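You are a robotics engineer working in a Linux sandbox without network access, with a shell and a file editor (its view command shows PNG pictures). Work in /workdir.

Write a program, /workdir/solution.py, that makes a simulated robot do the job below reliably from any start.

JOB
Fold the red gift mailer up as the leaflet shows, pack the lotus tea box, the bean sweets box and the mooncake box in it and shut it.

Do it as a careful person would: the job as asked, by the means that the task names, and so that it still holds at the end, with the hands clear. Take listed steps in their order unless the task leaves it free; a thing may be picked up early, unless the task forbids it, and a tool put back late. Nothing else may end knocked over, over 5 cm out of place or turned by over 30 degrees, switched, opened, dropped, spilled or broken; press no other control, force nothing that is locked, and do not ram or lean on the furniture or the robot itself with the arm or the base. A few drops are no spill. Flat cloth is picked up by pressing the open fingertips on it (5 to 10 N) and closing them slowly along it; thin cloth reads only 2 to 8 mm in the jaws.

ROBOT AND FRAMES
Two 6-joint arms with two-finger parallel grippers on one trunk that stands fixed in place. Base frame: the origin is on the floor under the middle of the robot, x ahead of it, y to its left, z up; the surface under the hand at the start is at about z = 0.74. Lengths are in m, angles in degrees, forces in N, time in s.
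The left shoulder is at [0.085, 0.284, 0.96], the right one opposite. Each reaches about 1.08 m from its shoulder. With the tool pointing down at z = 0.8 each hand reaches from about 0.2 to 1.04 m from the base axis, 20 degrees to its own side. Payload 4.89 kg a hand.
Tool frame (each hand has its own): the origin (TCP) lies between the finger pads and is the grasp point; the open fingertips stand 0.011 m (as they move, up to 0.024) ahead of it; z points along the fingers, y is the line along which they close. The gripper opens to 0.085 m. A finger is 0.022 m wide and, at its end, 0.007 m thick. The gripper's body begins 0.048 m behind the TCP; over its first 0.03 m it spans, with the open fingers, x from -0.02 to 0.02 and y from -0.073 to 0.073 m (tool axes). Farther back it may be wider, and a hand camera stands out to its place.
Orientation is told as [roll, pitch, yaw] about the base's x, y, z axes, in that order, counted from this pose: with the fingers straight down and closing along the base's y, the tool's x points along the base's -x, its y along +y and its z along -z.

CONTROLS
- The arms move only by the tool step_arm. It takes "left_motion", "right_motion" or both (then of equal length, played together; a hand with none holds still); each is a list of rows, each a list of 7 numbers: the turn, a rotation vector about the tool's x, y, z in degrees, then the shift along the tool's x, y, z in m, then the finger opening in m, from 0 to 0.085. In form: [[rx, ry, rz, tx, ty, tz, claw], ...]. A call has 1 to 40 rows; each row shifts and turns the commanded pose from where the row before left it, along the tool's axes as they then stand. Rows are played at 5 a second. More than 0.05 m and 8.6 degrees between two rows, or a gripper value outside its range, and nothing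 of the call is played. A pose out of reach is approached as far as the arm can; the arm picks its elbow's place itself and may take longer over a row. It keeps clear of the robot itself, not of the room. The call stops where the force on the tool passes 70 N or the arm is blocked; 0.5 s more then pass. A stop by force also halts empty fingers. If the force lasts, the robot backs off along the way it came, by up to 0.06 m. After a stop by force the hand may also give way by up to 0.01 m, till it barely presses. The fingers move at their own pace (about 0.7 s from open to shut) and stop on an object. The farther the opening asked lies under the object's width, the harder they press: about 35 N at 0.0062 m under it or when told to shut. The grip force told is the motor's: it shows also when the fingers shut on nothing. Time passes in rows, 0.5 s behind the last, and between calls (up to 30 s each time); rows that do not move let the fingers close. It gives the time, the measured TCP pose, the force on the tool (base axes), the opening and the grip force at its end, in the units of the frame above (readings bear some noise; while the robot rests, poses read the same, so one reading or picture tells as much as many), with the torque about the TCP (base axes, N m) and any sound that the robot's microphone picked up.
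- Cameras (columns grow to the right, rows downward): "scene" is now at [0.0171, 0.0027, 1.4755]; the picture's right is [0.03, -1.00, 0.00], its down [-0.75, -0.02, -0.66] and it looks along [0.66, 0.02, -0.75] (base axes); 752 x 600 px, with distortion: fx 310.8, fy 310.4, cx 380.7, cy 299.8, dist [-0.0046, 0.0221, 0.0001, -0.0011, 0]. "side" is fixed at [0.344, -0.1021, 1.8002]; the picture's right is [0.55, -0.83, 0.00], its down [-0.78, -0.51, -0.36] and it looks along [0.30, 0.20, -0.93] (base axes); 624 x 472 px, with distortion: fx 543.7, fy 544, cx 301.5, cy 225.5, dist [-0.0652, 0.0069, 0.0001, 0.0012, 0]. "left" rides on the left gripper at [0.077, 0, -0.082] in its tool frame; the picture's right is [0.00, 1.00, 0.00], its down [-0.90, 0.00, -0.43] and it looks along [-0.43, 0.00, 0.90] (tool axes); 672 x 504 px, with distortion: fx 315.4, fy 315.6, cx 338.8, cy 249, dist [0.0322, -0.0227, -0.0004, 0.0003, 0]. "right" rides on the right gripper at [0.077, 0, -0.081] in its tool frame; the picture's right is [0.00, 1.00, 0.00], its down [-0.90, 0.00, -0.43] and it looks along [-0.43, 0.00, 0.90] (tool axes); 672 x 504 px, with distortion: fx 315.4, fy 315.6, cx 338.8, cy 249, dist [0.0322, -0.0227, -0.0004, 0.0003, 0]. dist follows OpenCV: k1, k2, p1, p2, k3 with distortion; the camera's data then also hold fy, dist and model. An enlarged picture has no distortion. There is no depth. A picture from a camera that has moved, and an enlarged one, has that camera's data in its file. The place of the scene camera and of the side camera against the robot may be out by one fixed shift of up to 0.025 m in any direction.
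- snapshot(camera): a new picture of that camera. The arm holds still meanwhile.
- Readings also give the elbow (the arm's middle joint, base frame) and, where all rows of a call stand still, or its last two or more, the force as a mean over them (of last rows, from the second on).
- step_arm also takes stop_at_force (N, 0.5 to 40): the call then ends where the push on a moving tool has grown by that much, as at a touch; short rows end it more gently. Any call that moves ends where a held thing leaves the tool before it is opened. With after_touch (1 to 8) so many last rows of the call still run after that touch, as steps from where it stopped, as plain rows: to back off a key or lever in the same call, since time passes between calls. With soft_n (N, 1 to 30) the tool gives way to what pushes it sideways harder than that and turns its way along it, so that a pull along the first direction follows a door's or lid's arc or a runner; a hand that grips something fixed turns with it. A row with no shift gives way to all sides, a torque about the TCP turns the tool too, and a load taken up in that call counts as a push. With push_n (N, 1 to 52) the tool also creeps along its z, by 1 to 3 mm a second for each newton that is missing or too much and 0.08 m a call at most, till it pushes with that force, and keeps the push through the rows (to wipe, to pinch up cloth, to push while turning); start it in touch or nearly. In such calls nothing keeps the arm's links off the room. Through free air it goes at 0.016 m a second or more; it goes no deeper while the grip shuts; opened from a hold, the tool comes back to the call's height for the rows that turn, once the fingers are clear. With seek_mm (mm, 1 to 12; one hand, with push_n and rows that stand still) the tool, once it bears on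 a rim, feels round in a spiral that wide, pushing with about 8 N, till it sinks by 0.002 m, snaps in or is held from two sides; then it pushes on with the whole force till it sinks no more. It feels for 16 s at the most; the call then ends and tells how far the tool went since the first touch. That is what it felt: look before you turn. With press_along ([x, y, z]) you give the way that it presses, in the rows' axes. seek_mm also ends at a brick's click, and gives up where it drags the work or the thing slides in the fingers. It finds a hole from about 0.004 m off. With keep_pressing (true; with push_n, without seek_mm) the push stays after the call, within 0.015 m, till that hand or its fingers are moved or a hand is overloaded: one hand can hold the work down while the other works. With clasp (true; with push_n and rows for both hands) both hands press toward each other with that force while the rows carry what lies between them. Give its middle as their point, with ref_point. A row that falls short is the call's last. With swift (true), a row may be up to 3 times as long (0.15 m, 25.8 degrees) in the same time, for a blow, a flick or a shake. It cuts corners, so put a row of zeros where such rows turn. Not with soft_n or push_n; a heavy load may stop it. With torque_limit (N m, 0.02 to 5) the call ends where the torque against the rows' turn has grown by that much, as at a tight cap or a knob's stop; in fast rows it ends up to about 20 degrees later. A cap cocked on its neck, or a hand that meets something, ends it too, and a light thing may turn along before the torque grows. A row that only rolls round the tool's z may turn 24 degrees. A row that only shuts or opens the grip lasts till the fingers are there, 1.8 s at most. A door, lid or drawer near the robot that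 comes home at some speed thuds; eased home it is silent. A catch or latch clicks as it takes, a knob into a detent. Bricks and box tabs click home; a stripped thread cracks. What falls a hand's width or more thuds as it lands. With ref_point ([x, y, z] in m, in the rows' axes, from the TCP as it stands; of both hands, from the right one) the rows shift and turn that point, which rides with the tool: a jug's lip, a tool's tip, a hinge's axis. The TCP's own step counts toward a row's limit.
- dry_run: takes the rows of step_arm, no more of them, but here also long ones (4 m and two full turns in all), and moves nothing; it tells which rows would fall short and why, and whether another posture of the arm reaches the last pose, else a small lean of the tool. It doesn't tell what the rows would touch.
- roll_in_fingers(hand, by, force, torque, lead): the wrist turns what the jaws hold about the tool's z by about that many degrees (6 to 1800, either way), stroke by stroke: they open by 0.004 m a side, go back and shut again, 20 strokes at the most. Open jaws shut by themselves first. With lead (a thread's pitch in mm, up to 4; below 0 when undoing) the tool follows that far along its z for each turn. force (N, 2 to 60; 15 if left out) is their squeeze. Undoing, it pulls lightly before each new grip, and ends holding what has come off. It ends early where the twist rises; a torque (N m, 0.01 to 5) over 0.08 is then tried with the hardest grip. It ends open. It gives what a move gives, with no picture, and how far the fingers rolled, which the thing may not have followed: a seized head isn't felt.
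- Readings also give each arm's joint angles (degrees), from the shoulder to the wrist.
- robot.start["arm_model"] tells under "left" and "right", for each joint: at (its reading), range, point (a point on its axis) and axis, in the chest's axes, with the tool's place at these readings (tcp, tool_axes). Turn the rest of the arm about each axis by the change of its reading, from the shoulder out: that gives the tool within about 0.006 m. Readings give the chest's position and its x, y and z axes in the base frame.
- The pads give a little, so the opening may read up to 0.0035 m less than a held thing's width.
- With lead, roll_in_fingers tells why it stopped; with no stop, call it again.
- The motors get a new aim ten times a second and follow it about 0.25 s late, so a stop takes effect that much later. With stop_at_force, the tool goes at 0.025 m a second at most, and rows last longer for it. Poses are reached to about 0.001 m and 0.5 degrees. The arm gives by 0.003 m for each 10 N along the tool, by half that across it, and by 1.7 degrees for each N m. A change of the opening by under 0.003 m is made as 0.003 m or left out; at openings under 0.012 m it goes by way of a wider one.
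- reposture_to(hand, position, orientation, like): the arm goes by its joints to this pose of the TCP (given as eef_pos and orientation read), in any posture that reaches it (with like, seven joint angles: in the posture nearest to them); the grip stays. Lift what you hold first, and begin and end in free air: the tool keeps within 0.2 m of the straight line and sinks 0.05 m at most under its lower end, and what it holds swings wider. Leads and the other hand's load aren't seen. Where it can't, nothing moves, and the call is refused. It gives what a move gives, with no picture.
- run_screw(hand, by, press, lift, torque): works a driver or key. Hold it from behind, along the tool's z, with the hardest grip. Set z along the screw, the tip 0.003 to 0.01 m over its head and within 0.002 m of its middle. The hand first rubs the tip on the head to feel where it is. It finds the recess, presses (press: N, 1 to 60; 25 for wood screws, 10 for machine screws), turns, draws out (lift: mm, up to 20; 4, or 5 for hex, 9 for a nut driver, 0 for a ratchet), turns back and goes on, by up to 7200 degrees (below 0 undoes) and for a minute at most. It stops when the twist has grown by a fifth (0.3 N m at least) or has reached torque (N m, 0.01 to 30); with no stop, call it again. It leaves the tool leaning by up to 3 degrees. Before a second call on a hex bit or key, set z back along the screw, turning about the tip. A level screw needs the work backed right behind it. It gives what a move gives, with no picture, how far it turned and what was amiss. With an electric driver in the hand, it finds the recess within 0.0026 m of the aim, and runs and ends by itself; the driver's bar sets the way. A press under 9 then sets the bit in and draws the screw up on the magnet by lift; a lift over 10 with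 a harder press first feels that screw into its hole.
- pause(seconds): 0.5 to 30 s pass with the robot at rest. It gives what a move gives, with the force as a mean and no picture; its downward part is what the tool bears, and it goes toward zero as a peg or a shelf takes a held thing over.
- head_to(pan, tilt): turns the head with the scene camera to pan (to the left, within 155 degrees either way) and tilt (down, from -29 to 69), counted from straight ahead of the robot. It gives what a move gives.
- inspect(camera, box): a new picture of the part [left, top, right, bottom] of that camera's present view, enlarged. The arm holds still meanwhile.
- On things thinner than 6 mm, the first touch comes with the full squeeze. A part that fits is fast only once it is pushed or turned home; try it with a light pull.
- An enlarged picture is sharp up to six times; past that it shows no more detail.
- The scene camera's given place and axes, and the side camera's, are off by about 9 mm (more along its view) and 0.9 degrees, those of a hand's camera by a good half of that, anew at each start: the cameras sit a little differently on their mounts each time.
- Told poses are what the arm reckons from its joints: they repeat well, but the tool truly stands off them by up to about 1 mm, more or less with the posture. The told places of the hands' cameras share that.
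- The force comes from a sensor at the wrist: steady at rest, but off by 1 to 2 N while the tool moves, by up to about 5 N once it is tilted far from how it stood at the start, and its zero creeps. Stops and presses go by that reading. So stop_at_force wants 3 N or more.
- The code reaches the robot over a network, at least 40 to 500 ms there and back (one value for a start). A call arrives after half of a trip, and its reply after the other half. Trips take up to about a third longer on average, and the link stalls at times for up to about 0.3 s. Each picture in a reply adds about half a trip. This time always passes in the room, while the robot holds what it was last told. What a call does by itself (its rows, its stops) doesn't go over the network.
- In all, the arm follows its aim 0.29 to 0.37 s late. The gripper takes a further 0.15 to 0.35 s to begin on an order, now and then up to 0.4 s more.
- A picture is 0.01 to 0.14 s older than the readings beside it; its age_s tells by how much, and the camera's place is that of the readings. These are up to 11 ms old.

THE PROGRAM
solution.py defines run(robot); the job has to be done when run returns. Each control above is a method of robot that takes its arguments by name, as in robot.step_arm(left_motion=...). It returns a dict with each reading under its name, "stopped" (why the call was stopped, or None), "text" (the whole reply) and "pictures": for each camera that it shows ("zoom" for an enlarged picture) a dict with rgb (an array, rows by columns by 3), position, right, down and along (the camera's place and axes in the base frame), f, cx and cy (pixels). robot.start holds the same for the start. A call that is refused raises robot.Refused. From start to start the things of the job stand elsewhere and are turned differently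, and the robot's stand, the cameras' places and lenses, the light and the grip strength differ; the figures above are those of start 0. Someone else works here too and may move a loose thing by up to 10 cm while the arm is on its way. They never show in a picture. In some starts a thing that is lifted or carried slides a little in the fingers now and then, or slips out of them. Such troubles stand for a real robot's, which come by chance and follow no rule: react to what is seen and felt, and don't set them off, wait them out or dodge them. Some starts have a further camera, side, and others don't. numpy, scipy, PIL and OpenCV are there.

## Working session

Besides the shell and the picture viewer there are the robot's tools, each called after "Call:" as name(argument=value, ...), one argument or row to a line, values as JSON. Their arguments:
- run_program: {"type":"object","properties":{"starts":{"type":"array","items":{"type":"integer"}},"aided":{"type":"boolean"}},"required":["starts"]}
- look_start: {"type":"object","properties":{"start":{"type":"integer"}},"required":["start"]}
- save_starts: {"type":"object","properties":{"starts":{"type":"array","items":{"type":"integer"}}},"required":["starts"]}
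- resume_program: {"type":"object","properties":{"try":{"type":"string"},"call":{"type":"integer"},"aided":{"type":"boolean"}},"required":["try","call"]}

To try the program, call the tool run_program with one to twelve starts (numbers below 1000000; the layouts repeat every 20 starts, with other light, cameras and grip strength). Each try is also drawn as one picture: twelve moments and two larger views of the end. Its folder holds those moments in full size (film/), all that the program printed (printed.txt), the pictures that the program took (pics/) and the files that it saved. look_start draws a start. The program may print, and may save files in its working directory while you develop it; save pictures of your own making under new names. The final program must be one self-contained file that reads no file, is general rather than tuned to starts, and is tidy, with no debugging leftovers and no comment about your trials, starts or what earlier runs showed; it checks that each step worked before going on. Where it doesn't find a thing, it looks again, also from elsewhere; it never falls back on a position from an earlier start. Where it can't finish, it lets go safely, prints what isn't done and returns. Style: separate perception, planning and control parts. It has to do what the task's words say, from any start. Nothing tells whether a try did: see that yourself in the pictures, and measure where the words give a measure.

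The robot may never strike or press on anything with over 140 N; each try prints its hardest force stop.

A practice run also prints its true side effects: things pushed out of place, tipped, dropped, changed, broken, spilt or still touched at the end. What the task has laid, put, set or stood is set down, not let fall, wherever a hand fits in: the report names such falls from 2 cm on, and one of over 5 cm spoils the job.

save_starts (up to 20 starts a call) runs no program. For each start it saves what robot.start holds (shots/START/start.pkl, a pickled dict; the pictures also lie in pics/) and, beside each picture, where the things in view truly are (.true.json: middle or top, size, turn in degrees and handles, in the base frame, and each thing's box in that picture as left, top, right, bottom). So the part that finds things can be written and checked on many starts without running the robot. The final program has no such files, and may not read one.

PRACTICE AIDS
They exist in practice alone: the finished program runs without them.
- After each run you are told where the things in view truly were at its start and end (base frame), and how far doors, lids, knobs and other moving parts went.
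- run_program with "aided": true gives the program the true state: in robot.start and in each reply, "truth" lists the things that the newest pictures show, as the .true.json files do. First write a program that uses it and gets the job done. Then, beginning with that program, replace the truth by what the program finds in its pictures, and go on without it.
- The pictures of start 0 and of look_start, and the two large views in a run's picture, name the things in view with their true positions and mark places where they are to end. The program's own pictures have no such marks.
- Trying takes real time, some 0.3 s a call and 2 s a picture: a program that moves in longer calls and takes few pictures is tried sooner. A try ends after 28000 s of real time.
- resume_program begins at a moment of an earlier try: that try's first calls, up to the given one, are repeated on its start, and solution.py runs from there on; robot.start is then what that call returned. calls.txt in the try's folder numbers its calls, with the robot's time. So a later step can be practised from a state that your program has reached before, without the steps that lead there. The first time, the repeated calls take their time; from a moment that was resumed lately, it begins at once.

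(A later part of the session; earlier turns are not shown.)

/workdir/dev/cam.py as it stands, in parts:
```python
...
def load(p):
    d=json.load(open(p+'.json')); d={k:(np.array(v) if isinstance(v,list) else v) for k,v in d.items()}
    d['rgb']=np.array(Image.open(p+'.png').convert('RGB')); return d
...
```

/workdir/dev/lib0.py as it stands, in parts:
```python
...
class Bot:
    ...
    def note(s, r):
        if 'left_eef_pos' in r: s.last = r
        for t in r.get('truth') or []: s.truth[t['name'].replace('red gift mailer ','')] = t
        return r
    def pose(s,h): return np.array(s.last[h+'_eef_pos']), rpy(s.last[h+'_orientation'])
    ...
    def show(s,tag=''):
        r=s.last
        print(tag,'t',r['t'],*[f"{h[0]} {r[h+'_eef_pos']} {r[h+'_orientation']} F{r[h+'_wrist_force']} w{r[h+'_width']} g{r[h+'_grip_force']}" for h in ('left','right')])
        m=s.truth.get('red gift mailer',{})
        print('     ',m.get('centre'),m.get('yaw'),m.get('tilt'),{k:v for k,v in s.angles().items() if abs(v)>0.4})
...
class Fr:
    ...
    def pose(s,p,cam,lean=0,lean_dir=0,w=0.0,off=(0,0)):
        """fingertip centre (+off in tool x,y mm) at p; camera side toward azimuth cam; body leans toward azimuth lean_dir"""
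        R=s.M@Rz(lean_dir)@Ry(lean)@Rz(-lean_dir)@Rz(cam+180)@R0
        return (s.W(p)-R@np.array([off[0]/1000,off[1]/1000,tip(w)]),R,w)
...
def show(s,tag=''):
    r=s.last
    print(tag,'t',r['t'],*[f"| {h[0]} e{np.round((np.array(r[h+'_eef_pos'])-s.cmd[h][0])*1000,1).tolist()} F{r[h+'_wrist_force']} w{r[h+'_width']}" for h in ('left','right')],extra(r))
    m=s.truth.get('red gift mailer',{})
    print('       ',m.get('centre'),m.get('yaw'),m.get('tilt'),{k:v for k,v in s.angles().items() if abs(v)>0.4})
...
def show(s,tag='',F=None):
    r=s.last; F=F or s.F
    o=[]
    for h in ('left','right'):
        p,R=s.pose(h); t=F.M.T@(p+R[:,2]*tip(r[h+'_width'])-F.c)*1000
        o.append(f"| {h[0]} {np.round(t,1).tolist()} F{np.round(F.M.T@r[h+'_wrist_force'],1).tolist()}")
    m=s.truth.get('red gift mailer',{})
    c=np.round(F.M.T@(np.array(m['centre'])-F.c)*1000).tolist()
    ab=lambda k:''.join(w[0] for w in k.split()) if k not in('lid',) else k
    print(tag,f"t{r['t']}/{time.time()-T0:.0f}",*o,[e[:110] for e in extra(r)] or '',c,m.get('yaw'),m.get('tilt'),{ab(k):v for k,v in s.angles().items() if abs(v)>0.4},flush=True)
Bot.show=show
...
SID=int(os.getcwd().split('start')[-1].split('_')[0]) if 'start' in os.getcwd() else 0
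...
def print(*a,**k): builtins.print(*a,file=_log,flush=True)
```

View /tmp/m.png

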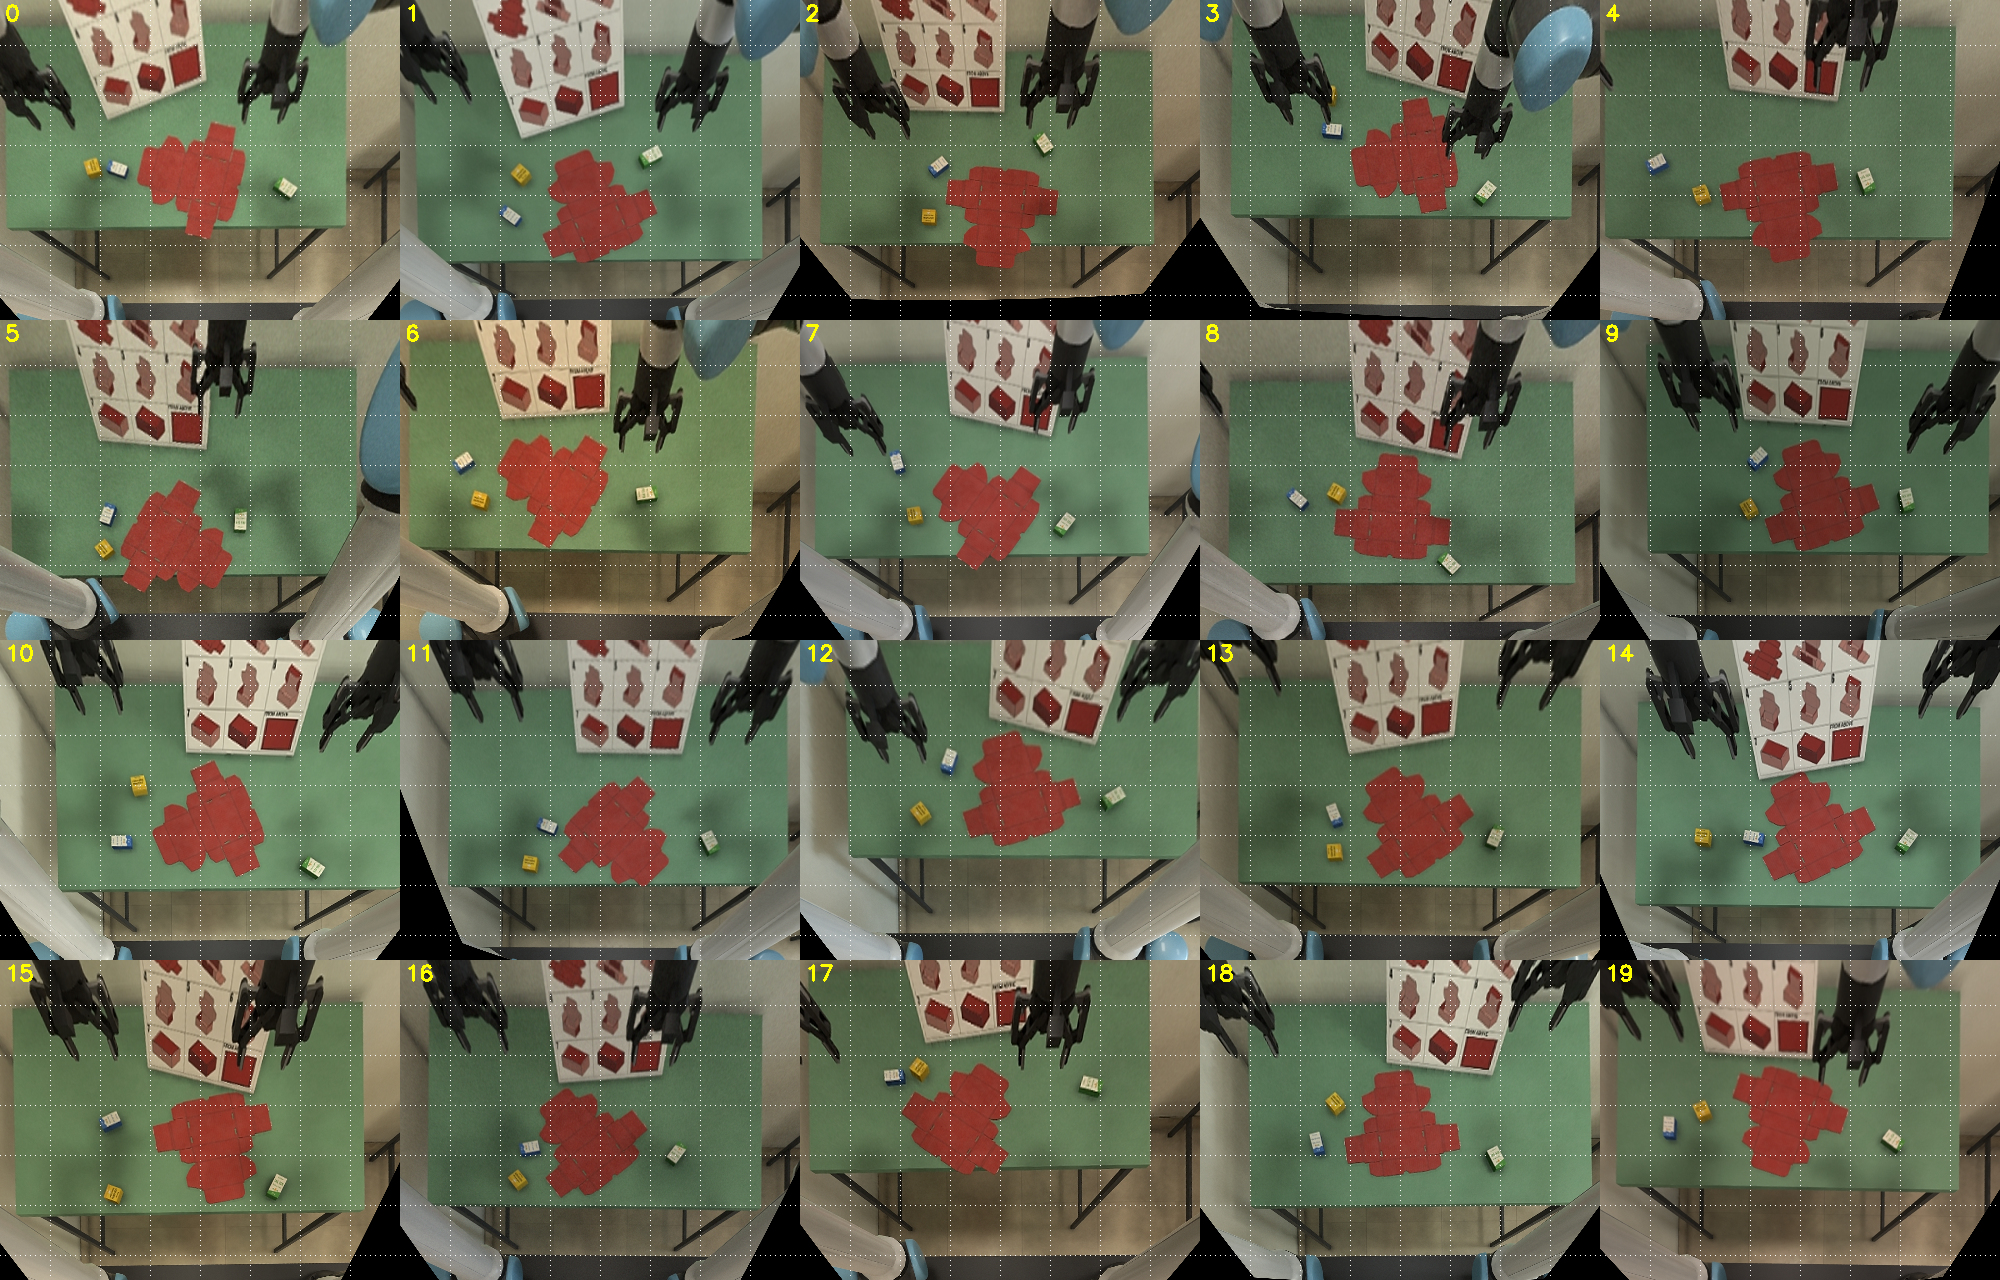

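```bash
cd /workdir; cat > dev/sim.py <<'EOF'
"""My own rough MuJoCo stand-in of mailer + two hands, for checking motions offline."""
import numpy as np, mujoco, pickle, json, glob, cv2, time
from scipy.spatial.transform import Rotation as Rot
from scipy.spatial import ConvexHull
R0=np.diag([-1.,1,-1])
T=2.9
def mir(p): return [(-x,y) for x,y in p]
def sym(p): return p+mir(p)[::-1]
EAR=[(90,59.2),(139,59.2),(143,63),(143,101.5),(117,116),(90,118)]
WING=[(82,123),(92,124.5),(103,130),(114,139),(125,152),(136.5,169),(136.5,204),(83,223),(82,223)]
# name: parent, pivot, axis, polygons, crease length
PAN={'base':(None,(0,0),None,[sym([(93.3,-56.6),(93.3,56.6)])],0),
 'front wall':('base',(0,-56.6),(-1,0),[[(11,-56.6),(91.4,-56.6),(91.4,-119.5),(11,-119.5)],[(-11,-56.6),(-91.4,-56.6),(-91.4,-119.5),(-11,-119.5)],sym([(11,-56.6),(11,-109)])],183),
 'back wall':('base',(0,56.6),(1,0),[sym([(91.4,56.6),(91.4,119.7)])],183),
 'lid':('back wall',(0,119.7),(1,0),[sym([(82,119.7),(82,229.4)])],166),
 'tuck flap':('lid',(0,229.4),(1,0),[sym([(78,229.4),(78,264),(76.3,272.7),(71.6,279.9),(64.4,284.6),(56,286.3)])],156)}
for s,n in ((1,'right'),(-1,'left')):
    f=lambda p,sy=1:[(s*x,sy*y) for x,y in p]
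    PAN[n+' front ear']=('front wall',(s*90,-88),(0,-s),[f(EAR,-1)],59)
    PAN[n+' back ear']=('back wall',(s*90,88),(0,-s),[f(EAR)],59)
    PAN[n+' outer wall']=('base',(s*93.3,0),(0,-s),[f([(93.3,-56.6),(97,-58),(156.2,-58),(156.2,58),(97,58),(93.3,56.6)])],113)
    PAN[n+' wall top']=(n+' outer wall',(s*156.2,0),(0,-s),[f([(156.2,-54.3),(163.1,-54),(163.1,54),(156.2,54.3)])],108)
    PAN[n+' inner wall']=(n+' wall top',(s*163.1,0),(0,-s),[f([(163.1,-54),(224.3,-51),(224.3,51),(163.1,54)])],108)
    PAN[n+' lid wing']=('lid',(s*82,173),(0,-s),[f(WING)],100)
BOX={'lotus tea box':(.045,.08,.02),'bean sweets box':(.04,.075,.018),'mooncake box':(.052,.052,.022)}
EDGE=[.475,.343,.415,.525,.435,.365,.465,.445,.335,.455,.385,.405,.52,.405,.325,.375,.405,.555,.415,.475]
def tipz(w): return 0.011+np.sqrt(0.0575**2-(w/2-0.0057)**2)-0.044
def sp(v): return ' '.join(f'{x:.6f}' for x in np.ravel(v))
class Chain:
    def __init__(s,m,chest):
        k=[0,1,3,4,5,6]
        s.at=np.radians(m['at'])[k]; s.rng=np.radians(m['range'])[k]; s.pt=np.array(m['point'])[k]+chest
        s.ax=np.array(m['axis'])[k]; s.ax/=np.linalg.norm(s.ax,axis=1)[:,None]
        s.p=np.array(m['tcp'])+chest; u,_,v=np.linalg.svd(np.array(m['tool_axes']).T); s.R=u@v
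        s.K=[np.array([[0,-a[2],a[1]],[a[2],0,-a[0]],[-a[1],a[0],0]]) for a in s.ax]; s.K2=[k@k for k in s.K]
    def fk(s,q):
        R=np.eye(3); t=np.zeros(3); P=[];A=[]; d=q-s.at
        for i in range(6):
            P.append(R@s.pt[i]+t); A.append(R@s.ax[i])
            r=np.eye(3)+np.sin(d[i])*s.K[i]+(1-np.cos(d[i]))*s.K2[i]
            t=t+R@(s.pt[i]-r@s.pt[i]); R=R@r
        return R@s.p+t,R@s.R,np.array(P),np.array(A)
    def ik(s,q,p,R,n=30):
        for _ in range(n):
            p0,Rr,P,A=s.fk(q); e=np.r_[p-p0,0.3*Rot.from_matrix(R@Rr.T).as_rotvec()]
            if np.linalg.norm(e)<2e-5: break
            J=np.vstack([np.cross(A,p0-P).T,0.3*A.T]); dq=J.T@np.linalg.solve(J@J.T+1e-5*np.eye(6),e)
            q=np.clip(q+dq*min(1,0.3/np.abs(dq).max()),s.rng[:,0],s.rng[:,1])
        return q,np.linalg.norm(e)
    def capsules(s,q):
        p,R,P,A=s.fk(q); z=R[:,2]
        w3=p-0.2422*z; w2=w3-A[4]*((w3-P[4])@A[4]); lat=A[1]*np.sign(A[1]@(P[3]-w2))
        sh=P[0]+lat*0.0; el=P[2]-lat*((P[2]-P[3])@lat)
        return [(np.array([P[0][0],P[0][1],.96])-lat*.135,el-lat*.135,.058),(el,P[3],.042),(P[3]+lat*.02,w2-lat*.02,.042),(w2-A[4]*.02*np.sign(A[4]@(w3-w2)),w3,.042),(w3-z*.02,w3+z*.07,.042)]
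def hand_xml(h,p,R):
    q=sp(np.roll(Rot.from_matrix(R).as_quat(),1))
    c='class="hand"'
    x=f'''<body name="{h}_m" mocap="true" pos="{sp(p)}" quat="{q}"/>
    <body name="{h}" pos="{sp(p)}" quat="{q}" gravcomp="1"><freejoint/><inertial pos="0 0 -0.05" mass="2" diaginertia="0.02 0.02 0.02"/>
    <geom {c} name="{h}_palm" type="box" size="0.02 0.036 0.012" pos="0 0 -0.072"/>
    <geom {c} name="{h}_body" type="box" size="0.03 0.042 0.016" pos="0 0 -0.096"/>
    <geom {c} name="{h}_cyl" type="cylinder" size="0.039 0.045" pos="0 0 -0.15"/>
    <geom {c} name="{h}_cam" type="box" size="0.021 0.021 0.014" pos="0.082 0 -0.092" euler="0 -25.5 0"/>
    <geom {c} name="{h}_brk" type="box" size="0.03 0.012 0.004" pos="0.06 0 -0.115"/>'''
    for s in (1,-1):
        a0=np.degrees(np.arctan2(.037,.044))
        x+=f'''<body pos="0 {s*.0132} -0.0775" gravcomp="1"><joint name="{h}_l{s}" axis="{s} 0 0" armature="0.002" damping="0.1"/><inertial pos="0 0 0" mass="0.02" diaginertia="1e-5 1e-5 1e-5"/>
        <geom {c} name="{h}_link{s}" type="box" size="0.0195 0.005 0.033" pos="0 {s*.0185} 0.022" euler="{-s*a0} 0 0"/>
        <body pos="0 {s*.037} 0.044" gravcomp="1"><joint name="{h}_f{s}" axis="{s} 0 0" armature="0.002" damping="0.1"/><inertial pos="0 0 0" mass="0.02" diaginertia="1e-5 1e-5 1e-5"/>
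        <geom {c} name="{h}_pad{s}" type="box" size="0.011 0.0035 0.01875" pos="0 {-s*.0042} 0.02575" friction="0.7"/>
        <geom {c} name="{h}_fol{s}" type="mesh" mesh="fol{s}"/></body></body>
        <body pos="0 {s*.0306} -0.0835" gravcomp="1"><joint name="{h}_d{s}" axis="{s} 0 0" armature="0.002" damping="0.1"/><inertial pos="0 0 0" mass="0.02" diaginertia="1e-5 1e-5 1e-5"/>
        <geom {c} name="{h}_drv{s}" type="box" size="0.01 0.02 0.006" pos="0 {s*.016} -0.002"/>
        <geom {c} name="{h}_cpl{s}" type="box" size="0.009 0.006 0.028" pos="0 {s*.0345} 0.02" euler="{-s*7} 0 0"/></body>'''
    return x+'</body>'
class Crease:
    k=4.6; y=0.40; hard=0.0   # per metre of crease: Nm/rad, yield Nm
    def __init__(s,L): s.L=L; s.rest=np.zeros(len(L)); s.peak=np.zeros(len(L))
    def update(s,q):
        e=s.y/s.k; s.rest=np.clip(s.rest,q-e,q+e); return s.k*s.L,s.rest
class Sim:
    class Refused(Exception): pass
    def __init__(s,start=18,pose=None,angles=None,crease=Crease,mu=0.33,seed=0,noise=0.0003,lag=0.15,arms=True):
        s.rs=np.random.default_rng(seed); s.noise=noise; s.lag=lag; s.arms=arms
        d=pickle.load(open(f'/workdir/shots/{start}/start.pkl','rb')); Tr={}
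        for f in glob.glob(f'/workdir/shots/{start}/pics/*.true.json'):
            for t in json.load(open(f))['things']: Tr[t['name']]=t
        s.edge=EDGE[start%20]; m=Tr['red gift mailer']; pose=pose or (*m['centre'][:2],m['yaw'])
        meshes=''
        for sg in (1,-1):
            v=[(x,sg*y,z) for x,y,z in [(a*w,y,z) for a in(1,-1) for w,y,z in [(.011,-.001,.04),(.011,.004,.012),(.0135,.024,-.005),(.0135,.02,-.013),(.0135,-.005,-.005),(.011,-.005,.007)]]]
            meshes+=f'<mesh name="fol{sg}" vertex="{sp(v)}"/>'
        def body(n):
            nonlocal meshes
            par,pv,ax,polys,L=PAN[n]; x=''
            if par: x=f'<body name="{n}" pos="{sp(np.r_[np.subtract(pv,PAN[par][1]),0]/1000)}"><joint name="{n}" axis="{ax[0]} {ax[1]} 0" armature="2e-5" damping="0.002" stiffness="0.5"/>'
            else: x=f'<body name="{n}" pos="{pose[0]} {pose[1]} {0.74+T/2000}" euler="0 0 {pose[2]}"><joint type="free" name="base" armature="1e-5"/>'
            for i,p in enumerate(polys):
                v=np.array([(a-pv[0],b-pv[1],z) for a,b in p for z in(-T/2,T/2)])/1000
                meshes+=f'<mesh name="{n}{i}" vertex="{sp(v)}"/>'
                x+=f'<geom name="{n}{i}" type="mesh" mesh="{n}{i}" density="170" friction="{mu}"/>'
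            return x+''.join(body(c) for c in PAN if PAN[c][0]==n)+'</body>'
        X=body('base')
        for n,z in BOX.items():
            t=Tr[n]; X+=f'<body name="{n}" pos="{sp(t["centre"])}" euler="0 0 {t["yaw"]}"><freejoint/><geom name="{n}" type="box" size="{sp(np.array(z)/2)}" mass="0.04" friction="0.4"/></body>'
        s.ch={};s.q={};s.cmd={};eq='';act=''
        for h in('left','right'):
            s.ch[h]=Chain(d['arm_model'][h],np.array([0,0,.96])); s.q[h]=s.ch[h].at.copy()
            p,R,_,_=s.ch[h].fk(s.q[h]); s.cmd[h]=[p,R,0.085]; X+=hand_xml(h,p,R)
            eq+=f'<weld name="{h}" body1="{h}_m" body2="{h}" solref="-2500 -100" solimp="0.95 0.95 0.001" torquescale="1"/>'
            for sg in(1,-1):
                e='solref="0.004 1" solimp="0.99 0.99 0.001"'
                eq+=f'<joint joint1="{h}_f{sg}" joint2="{h}_l{sg}" polycoef="0 -1 0 0 0" {e}/><joint joint1="{h}_d{sg}" joint2="{h}_l{sg}" polycoef="0 1 0 0 0" {e}/>'
            eq+=f'<joint joint1="{h}_l1" joint2="{h}_l-1" polycoef="0 1 0 0 0" {e}/>'
            act+=f'<position joint="{h}_l1" kp="60" forcerange="-3.5 3.5"/>'
        xml=f'''<mujoco><compiler angle="degree"/><option timestep="0.002" cone="elliptic" impratio="10" integrator="implicitfast"/>
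        <default><geom solref="0.004 1" solimp="0.98 0.995 0.0005"/><default class="hand"><geom friction="0.5" mass="0" contype="2" conaffinity="1"/></default></default>
        <asset>{meshes}</asset><worldbody><geom name="table" type="box" size="0.4 0.7 0.0125" pos="{s.edge+0.4} 0 0.7275" friction="{mu}"/>{X}</worldbody>
        <equality>{eq}</equality><actuator>{act}</actuator></mujoco>'''
        s.m=m=mujoco.MjModel.from_xml_string(xml); s.d=mujoco.MjData(m)
        s.names=[n for n in PAN if n!='base']; s.j=np.array([m.joint(n).id for n in s.names]); s.qa=m.jnt_qposadr[s.j]; s.va=m.jnt_dofadr[s.j]
        s.cr=crease(np.array([PAN[n][4] for n in s.names])/1000); s.cr.names=s.names
        for n,a in (angles or {}).items():
            i=s.names.index(n); s.d.qpos[s.qa[i]]=s.cr.rest[i]=s.cr.peak[i]=np.radians(a)
        s.aim={h:[c[0].copy(),c[1].copy(),c[2]] for h,c in s.cmd.items()}
        s.hg={h:[g for g in range(m.ngeom) if m.geom(g).name.startswith(h+'_')] for h in s.cmd}
        s.own={g:h for h in s.hg for g in s.hg[h]}
        s.locked={}; s.frames=[]; s.film=None; s.events=[]; s.touch={}; s.clear=(9,''); s.sounds=[]; s.hulls={}
        s.tick(0.05); s.start=s.read(); s.start['arm_model']=d['arm_model']; s.start['pictures']=d['pictures']
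    def tick(s,dt):
        m,d=s.m,s.d
        for _ in range(max(1,round(dt/0.01))):
            for i,h in enumerate(('left','right')):
                a=s.aim[h]; d.mocap_pos[i]+=(a[0]-d.mocap_pos[i])*min(1,0.01/0.06)
                q=np.empty(4); mujoco.mju_mat2Quat(q,a[1].ravel()); q*=np.sign(q@d.mocap_quat[i]); q=d.mocap_quat[i]+(q-d.mocap_quat[i])/6; d.mocap_quat[i]=q/np.linalg.norm(q)
                g=np.arctan2(.037,.044)-np.arcsin((a[2]/2-.0055)/.0575)
                d.ctrl[i]+=np.clip(g-d.ctrl[i],-0.0115,0.0115)
            k,r=s.cr.update(d.qpos[s.qa]); k=k.copy(); r=r.copy()
            for n in('left','right'):
                ii=[s.names.index(n+x) for x in(' outer wall',' wall top',' inner wall')]
                if n not in s.locked:
                    a=np.cumsum(d.qpos[s.qa[ii]]); x=93.3+np.array([62.9,6.9,61.5])@np.cos(a); z=np.array([62.9,6.9,61.5])@np.sin(a)
                    if abs(x-87)<2.0 and z<4 and abs(np.degrees(a[0])-90)<8: s.locked[n]=1; s.sounds.append('click'); s.events.append((round(d.time,1),n+' locked'))
                if n in s.locked: k[ii]=4; r[ii]=np.pi/2
            m.jnt_stiffness[s.j]=k; m.qpos_spring[s.qa]=r
            mujoco.mj_step(m,d,5)
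        f6=np.zeros(6); s.F={h:np.zeros(3) for h in s.cmd}
        for i in range(d.ncon):
            c=d.contact[i]
            for g,o,sg in((c.geom1,c.geom2,-1),(c.geom2,c.geom1,1)):
                if g in s.own:
                    mujoco.mj_contactForce(m,d,i,f6); s.F[s.own[g]]+=sg*c.frame.reshape(3,3).T@f6[:3]
                    key=(m.geom(g).name.rstrip('-1'),m.geom(o).name.rstrip('012')); s.touch[key]=max(s.touch.get(key,0),round(float(f6[0]),1))
        if s.film and d.time>=len(s.frames)*s.film: s.frames.append((d.time,d.qpos.copy(),{h:q.copy() for h,q in s.q.items()}))
    def gap(s):
        best=(9,'')
        for a in s.hg['left']:
            for b in s.hg['right']:
                if np.linalg.norm(s.d.geom_xpos[a]-s.d.geom_xpos[b])-s.m.geom_rbound[a]-s.m.geom_rbound[b]<0.03:
                    best=min(best,(mujoco.mj_geomDistance(s.m,s.d,a,b,0.05,None),s.m.geom(a).name+' '+s.m.geom(b).name))
        C={h:s.ch[h].capsules(s.q[h])+[(s.cmd[h][0]-s.cmd[h][1][:,2]*.16,s.cmd[h][0]-s.cmd[h][1][:,2]*.1,.04)] for h in s.cmd}
        u=np.linspace(0,1,12)[:,None]
        for i,(a,b,r) in enumerate(C['left']):
            for j,(c,e,r2) in enumerate(C['right']):
                if i==j==5: continue
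                D=np.linalg.norm((a+(b-a)*u)[:,None]-(c+(e-c)*u)[None],axis=2).min()-r-r2
                best=min(best,(D,f'arm{i} arm{j}'))
        for h in C:
            for i,(a,b,r) in enumerate(C[h][1:]):
                P=a+(b-a)*u; best=min(best,(np.hypot(np.maximum(s.edge-P[:,0],0),np.maximum(P[:,2]-.74,0)).min()-r,f'{h} arm{i+1} table'))
        return best
    def read(s,stopped=None,notes=()):
        d,m=s.d,s.m; r={'stopped':stopped,'t':round(d.time,1),'pictures':{}}
        for h in s.cmd:
            b=d.body(h); R=b.xmat.reshape(3,3)
            r[h+'_eef_pos']=np.round(b.xpos,4).tolist(); r[h+'_orientation']=np.round(Rot.from_matrix(R@R0).as_euler('xyz',degrees=True),1).tolist()
            r[h+'_wrist_force']=np.round(s.F[h]+s.rs.normal(size=3)*.15,1).tolist(); r[h+'_wrist_torque']=[0,0,0]
            r[h+'_width']=round(float(max(0,2*(.0055+.0575*np.sin(np.arctan2(.037,.044)-d.joint(h+'_l1').qpos[0])))),4)
            r[h+'_grip_force']=abs(float(d.actuator_force[int(h=='right')]))*10
            r[h+'_joint angles']=np.insert(np.degrees(s.q[h]),2,0).round(1).tolist()
        b=d.body('base'); R=b.xmat.reshape(3,3)
        tr=[dict(name='red gift mailer',centre=np.round(b.xpos,4).tolist(),yaw=round(float(np.degrees(np.arctan2(R[1,0],R[0,0]))),1),tilt=round(float(np.degrees(np.arccos(min(1,R[2,2])))),0))]
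        for n in BOX:
            b=d.body(n); R=b.xmat.reshape(3,3); tr.append(dict(name=n,centre=np.round(b.xpos,4).tolist(),size=list(BOX[n]),yaw=float(np.degrees(np.arctan2(R[1,0],R[0,0])))))
        tr+=[dict(name='red gift mailer '+n,now=round(float(np.degrees(d.qpos[a])),1)) for n,a in zip(s.names,s.qa)]
        notes=list(notes)+[f'sound: {x}' for x in s.sounds]; s.sounds=[]
        if s.clear[0]<0.012: notes.append(f'GAP {s.clear[0]*1000:.0f} {s.clear[1]}')
        odd={f'{k[0]}/{k[1]}':v for k,v in s.touch.items() if v>0.05 and not k[0].endswith('pad')}
        if odd: notes.append('TOUCH '+str(odd))
        s.touch={}; s.clear=(9,'')
        r['truth']=tr; r['text']='\n'.join(['t: 0']+notes); return r
    def step_arm(s,left_motion=None,right_motion=None,stop_at_force=None,swift=False,**kw):
        M={h:x for h,x in(('left',left_motion),('right',right_motion)) if x is not None}; n=len(next(iter(M.values())))
        k=3 if swift else 1
        for x in M.values():
            x=np.array(x)
            if len(x)!=n or n>40 or np.linalg.norm(x[:,3:6],axis=1).max()>0.05*k+1e-9 or x[:,6].min()<0 or x[:,6].max()>.085: raise s.Refused('bad rows')
            if (np.linalg.norm(x[:,:3],axis=1)>np.where((np.abs(x[:,:2]).max(1)<1e-6)&(np.abs(x[:,3:6]).max(1)<1e-9),24,8.6*k)+1e-9).any(): raise s.Refused('bad turn')
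        s.tick(s.lag); F0={h:s.F[h].copy() for h in M}; notes=[]; stop=None
        err={h:s.rs.normal(size=3)*s.noise for h in M}
        for i in range(n):
            A={h:list(s.cmd[h]) for h in M}; dur=0.2
            for h in M:
                row=np.array(M[h][i]); p,R,_=s.cmd[h]; s.cmd[h]=[p+R@row[3:6],R@Rot.from_rotvec(row[:3],degrees=True).as_matrix(),row[6]]
                q,e=s.ch[h].ik(s.q[h],*s.cmd[h][:2]); dur=max(dur,np.degrees(np.abs(q-s.q[h]).max())/90); s.q[h]=q
                if e>0.001 and not any(x.startswith(h+' hand out') for x in notes): notes.append(f'{h} hand out of reach row {i+1} by {e:.3f} q={np.degrees(q).round().tolist()}')
                if stop_at_force: dur=max(dur,np.linalg.norm(row[3:6])/0.025)
                if not np.any(np.abs(row[:6])>1e-9): dur=max(dur,abs(row[6]-A[h][2])/0.085*0.8)
            N=int(np.ceil(dur/0.04))
            for j in range(N):
                u=(j+1)/N
                for h in M:
                    s.aim[h]=[A[h][0]+(s.cmd[h][0]-A[h][0])*u+err[h],A[h][1]@Rot.from_rotvec(np.array(M[h][i][:3])*u,degrees=True).as_matrix(),s.cmd[h][2]]
                s.tick(dur/N)
                for h in M:
                    if np.linalg.norm(s.F[h])>70: stop=f'stopped in row {i+1} ({h} hand): force over 70 N'
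                    if stop_at_force and np.linalg.norm(s.F[h]-F0[h])>stop_at_force and np.abs(M[h][i][:6]).max()>1e-9: stop=f'stopped in row {i+1} ({h} hand): the force on the tool changed by as much as was asked'
                if stop: break
            if s.arms: s.clear=min(s.clear,s.gap())
            if stop:
                for h in M:
                    b=s.d.body(h); s.cmd[h][:2]=b.xpos.copy(),b.xmat.reshape(3,3).copy(); s.aim[h]=list(s.cmd[h])
                notes.append(stop); break
        for _ in range(10): s.tick(0.06)
        return s.read(stop,notes)
    def pause(s,seconds):
        for _ in range(int(seconds*10)): s.tick(0.1)
        return s.read()
    def snapshot(s,camera): s.tick(0.3); return s.read()
    def inspect(s,camera,box): s.tick(0.3); return s.read()
    def head_to(s,pan,tilt): s.tick(0.5); return s.read()
    # ---- drawing
    def draw(s,az=200,el=30,size=(480,400),scale=900,centre=None,q=None,label=''):
        m,d=s.m,s.d; az,el=np.radians([az,el]); v=np.array([np.cos(az)*np.cos(el),np.sin(az)*np.cos(el),np.sin(el)])
        r=np.cross([0,0,1],v); r/=np.linalg.norm(r); u=np.cross(v,r); c=d.body('base').xpos+[0,0,.08] if centre is None else np.array(centre)
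        W,H=size; im=np.full((H,W,3),235,np.uint8); zb=np.full((H,W),-9.,np.float32); ids=np.zeros((H,W),np.int32); L=np.array([-.3,.4,.85]); items=[]
        th=np.linspace(0,2*np.pi,12,endpoint=False)
        for g in range(m.ngeom):
            if g not in s.hulls:
                t,z=m.geom_type[g],m.geom_size[g]
                if t==6: V=np.array([[a,b,e] for a in(-1,1) for b in(-1,1) for e in(-1,1)])*z
                elif t==5: V=np.array([[z[0]*np.cos(a),z[0]*np.sin(a),e*z[1]] for a in th for e in(-1,1)])
                else: k=m.geom_dataid[g]; V=m.mesh_vert[m.mesh_vertadr[k]:m.mesh_vertadr[k]+m.mesh_vertnum[k]].astype(float)
                hl=ConvexHull(V); s.hulls[g]=(V,hl.simplices,hl.equations[:,:3])
            V,S,N=s.hulls[g]; R=d.geom_xmat[g].reshape(3,3); n=m.geom(g).name
            col=(110,160,115) if n=='table' else (90,90,130) if n.startswith('left_') else (120,105,80) if n.startswith('right_') else (230,200,60) if n in BOX else (235,120,70) if 'ear' in n or 'wing' in n else (200,60,110) if 'inner' in n or 'tuck' in n else (215,60,55)
            items.append((V@R.T+d.geom_xpos[g],S,N@R.T,col))
        for h in s.cmd:
            for a,b,rad in s.ch[h].capsules((q or s.q)[h])[1:]:
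                z=(b-a)/np.linalg.norm(b-a); x=np.cross(z,[.3,.5,.8]); x/=np.linalg.norm(x); y=np.cross(z,x)
                V=np.array([e+rad*(np.cos(t)*x+np.sin(t)*y) for t in th for e in(a-z*rad*.6,b+z*rad*.6)]); hl=ConvexHull(V); items.append((V,hl.simplices,hl.equations[:,:3],(170,190,210)))
        for k,(V,S,N,col) in enumerate(items):
            P=np.c_[W/2+(V-c)@r*scale,H/2-(V-c)@u*scale]; Z=(V-c)@v
            for f,n in zip(S,N):
                if n@v<1e-3: continue
                p=P[f]; x0,y0=np.maximum(np.floor(p.min(0)).astype(int),0); x1,y1=np.minimum(np.ceil(p.max(0)).astype(int)+1,[W,H])
                if x1<=x0 or y1<=y0: continue
                mk=np.zeros((y1-y0,x1-x0),np.uint8); cv2.fillConvexPoly(mk,np.round((p-[x0,y0])*8).astype(np.int32),1,8,3)
                z=Z[f[0]]-((np.arange(x0,x1)[None]-p[0,0])*(n@r)-(np.arange(y0,y1)[:,None]-p[0,1])*(n@u))/(n@v)/scale
                z=np.clip(z,Z[f].min(),Z[f].max()); ok=(mk>0)&(z>zb[y0:y1,x0:x1]); zb[y0:y1,x0:x1][ok]=z[ok]
                im[y0:y1,x0:x1][ok]=np.clip(np.array(col)*(.7+.35*n@L),0,255); ids[y0:y1,x0:x1][ok]=k+1
        e=(ids!=np.roll(ids,1,0))|(ids!=np.roll(ids,1,1)); im[e]=im[e]//2
        cv2.putText(im,label,(4,16),0,0.5,(0,0,0)); return im
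    def sheet(s,path,times=None,n=12,cols=4,**kw):
        keep=s.d.qpos.copy(); ts=np.array([f[0] for f in s.frames]); out=[]
        for t in (times if times is not None else np.linspace(ts[0],ts[-1],n)):
            f=s.frames[np.abs(ts-t).argmin()]; s.d.qpos[:]=f[1]; mujoco.mj_kinematics(s.m,s.d); out.append(s.draw(q=f[2],label=f'{f[0]:.1f}',**kw))
        s.d.qpos[:]=keep; mujoco.mj_forward(s.m,s.d)
        while len(out)%cols: out.append(out[0]*0)
        cv2.imwrite(path,np.vstack([np.hstack(out[i:i+cols]) for i in range(0,len(out),cols)])[...,::-1])
EOF
cat > dev/off.py <<'EOF'
import sys,os,time,builtins; sys.path.insert(0,'/workdir/dev')
from sim import *
def runfile(path,start,film=0.2,**kw):
    d=f'/tmp/off/x_start{start}'; os.makedirs(d,exist_ok=True); src=open(path).read(); os.chdir(d)
    S=Sim(start if os.path.exists(f'/workdir/shots/{start}') else start%20,**kw); S.film=film
    G={'__name__':'sol'}; exec(compile(src,path,'exec'),G); G['print']=lambda *a,**k:builtins.print(*a)
    t=time.time(); G['run'](S); print('wall',round(time.time()-t,1),S.events); return S
if __name__=='__main__':
    S=runfile('/workdir/solution.py',int(sys.argv[1])); S.sheet('/tmp/s.png',az=float(sys.argv[2]) if len(sys.argv)>2 else 230)
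EOF
cat > dev/e6.py <<'EOF'
def run(robot):
    b=Bot(robot); V=SID//20
    m=b.truth['red gift mailer']; b.F=F=Fr(m['centre'],-83.3)
    if V==2: G=Fr((0.415+0.10,0),0)
    else: G=Fr((0.415+0.064,0),-90)
    D=lambda F,z:F.pose((0,0,z),-90,w=0.07)
    if V==2: D=lambda F,z:F.pose((0,0,z),-135,w=0.07)
    b.go(right=[D(F,100),D(F,8)],left=F.pose((-230,-160,200),-90)); b.go(right=D(F,0),v=0.005); b.show('press')
    G0=Fr(G.c,-83.3)
    b.go(right=[D(G0,0),D(G,0)],v=0.02); b.F=F=G; b.show('slid')
    b.go(right=D(G,30)); b.show('up')
    if V<2:
        H=lambda z:F.pose((15,45,z),-90,30,90,w=0.07,off=(-11,0))
        def face(a,r=52,lean=45):
            a=np.radians(a); return F.pose((25,-56.6-r*np.cos(a)-1.5*np.sin(a),1.5+r*np.sin(a)-1.5*np.cos(a)),-90,lean,-90,off=(-11,0))
        Q=lambda y,z:F.pose((25,y,z),-90,45,-90,off=(-11,0))
        b.go(left=[Q(-140,60),Q(-140,-15),Q(-112,-15)],right=[H(30),H(6),H(5)]); b.go(right=H(-1),v=0.005); b.show('near')
        def go(a0,a1,tag):
            n=int(abs(a1-a0)/8)+1; b.go(left=[face(a) for a in np.linspace(a0,a1,n+1)[1:]]); b.show(f'{tag}{a1}')
        if V==0:
            a=-10
            for up,dn in ((10,-15),(30,-10),(60,10),(90,30),(120,55),(145,70)):
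                go(a,up,'fold'); go(up,dn,'rel'); a=dn
            b.note(robot.pause(seconds=6)); b.show('pause')
        else:
            a=-10
            for up in (20,45,70,95,120): go(a,up,'fold'); a=up
            b.note(robot.pause(seconds=6)); b.show('hold')
            for up in (110,100,90,80,50): go(a,up,'rel'); a=up
            b.note(robot.pause(seconds=4)); b.show('pause')
            go(a,120,'fold'); go(120,50,'rel')
    else:
        H=lambda z:F.pose((30,0,z),180,25,-40,w=0.0)
        P=lambda x,z:F.pose((x,0,z),180,45,180,off=(-11,0))
        b.go(left=[P(-250,100),P(-250,30),P(-250,-20)],right=[H(30),H(20),H(10)]); b.show('near')
        b.go(right=H(2),left=P(-215,-20),v=0.01); b.show('press')
        b.note(robot.snapshot(camera='left'))
        def arc(a,r=115): return P(-93.3-r*np.cos(np.radians(a)),r*np.sin(np.radians(a)))
        for a in (0,10,20,30,45,60,75):
            b.go(left=[arc(a-7),arc(a)],v=0.015); b.show(f'a{a}')
        b.go(left=[arc(50),arc(30),arc(10)],v=0.025); b.show('rel')
        b.note(robot.pause(seconds=2)); b.show('pause')
EOF
sed -i 's/\[e\[:110\] for/[e[:160] for/' dev/lib0.py
cat dev/lib0.py dev/e6.py > solution.py; python3 dev/off.py 58 | cut -c1-330;  python3 dev/off.py 18 | cut -c1-330
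```

```text
Traceback (most recent call last):
  File "/workdir/dev/off.py", line 9, in <module>
    S=runfile('/workdir/solution.py',int(sys.argv[1])); S.sheet('/tmp/s.png',az=float(sys.argv[2]) if len(sys.argv)>2 else 230)
  File "/workdir/dev/off.py", line 7, in runfile
    t=time.time(); G['run'](S); print('wall',round(time.time()-t,1),S.events); return S
                   ~~~~~~~~^^^
  File "/workdir/solution.py", line 97, in run
    b.go(right=[D(F,100),D(F,8)],left=F.pose((-230,-160,200),-90)); b.go(right=D(F,0),v=0.005); b.show('press')
    ~~~~^^^^^^^^^^^^^^^^^^^^^^^^^^^^^^^^^^^^^^^^^^^^^^^^^^^^^^^^^^
  File "/workdir/solution.py", line 35, in go
    n[i]=max(n[i],int(np.ceil(np.linalg.norm(np.array(p1)-p)/v)),int(np.ceil(np.degrees(Rot.from_matrix(R.T@R1).magnitude())/w)))
             ~^^^
IndexError: list index out of range
Traceback (most recent call last):
  File "/workdir/dev/off.py", line 9, in <module>
    S=runfile('/workdir/solution.py',int(sys.argv[1])); S.sheet('/tmp/s.png',az=float(sys.argv[2]) if len(sys.argv)>2 else 230)
  File "/workdir/dev/off.py", line 7, in runfile
    t=time.time(); G['run'](S); print('wall',round(time.time()-t,1),S.events); return S
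                   ~~~~~~~~^^^
  File "/workdir/solution.py", line 97, in run
    b.go(right=[D(F,100),D(F,8)],left=F.pose((-230,-160,200),-90)); b.go(right=D(F,0),v=0.005); b.show('press')
    ~~~~^^^^^^^^^^^^^^^^^^^^^^^^^^^^^^^^^^^^^^^^^^^^^^^^^^^^^^^^^^
  File "/workdir/solution.py", line 35, in go
    n[i]=max(n[i],int(np.ceil(np.linalg.norm(np.array(p1)-p)/v)),int(np.ceil(np.degrees(Rot.from_matrix(R.T@R1).magnitude())/w)))
             ~^^^
IndexError: list index out of range
```

View /tmp/s.png

```text
The path /tmp/s.png does not exist. Please provide a valid path.
```

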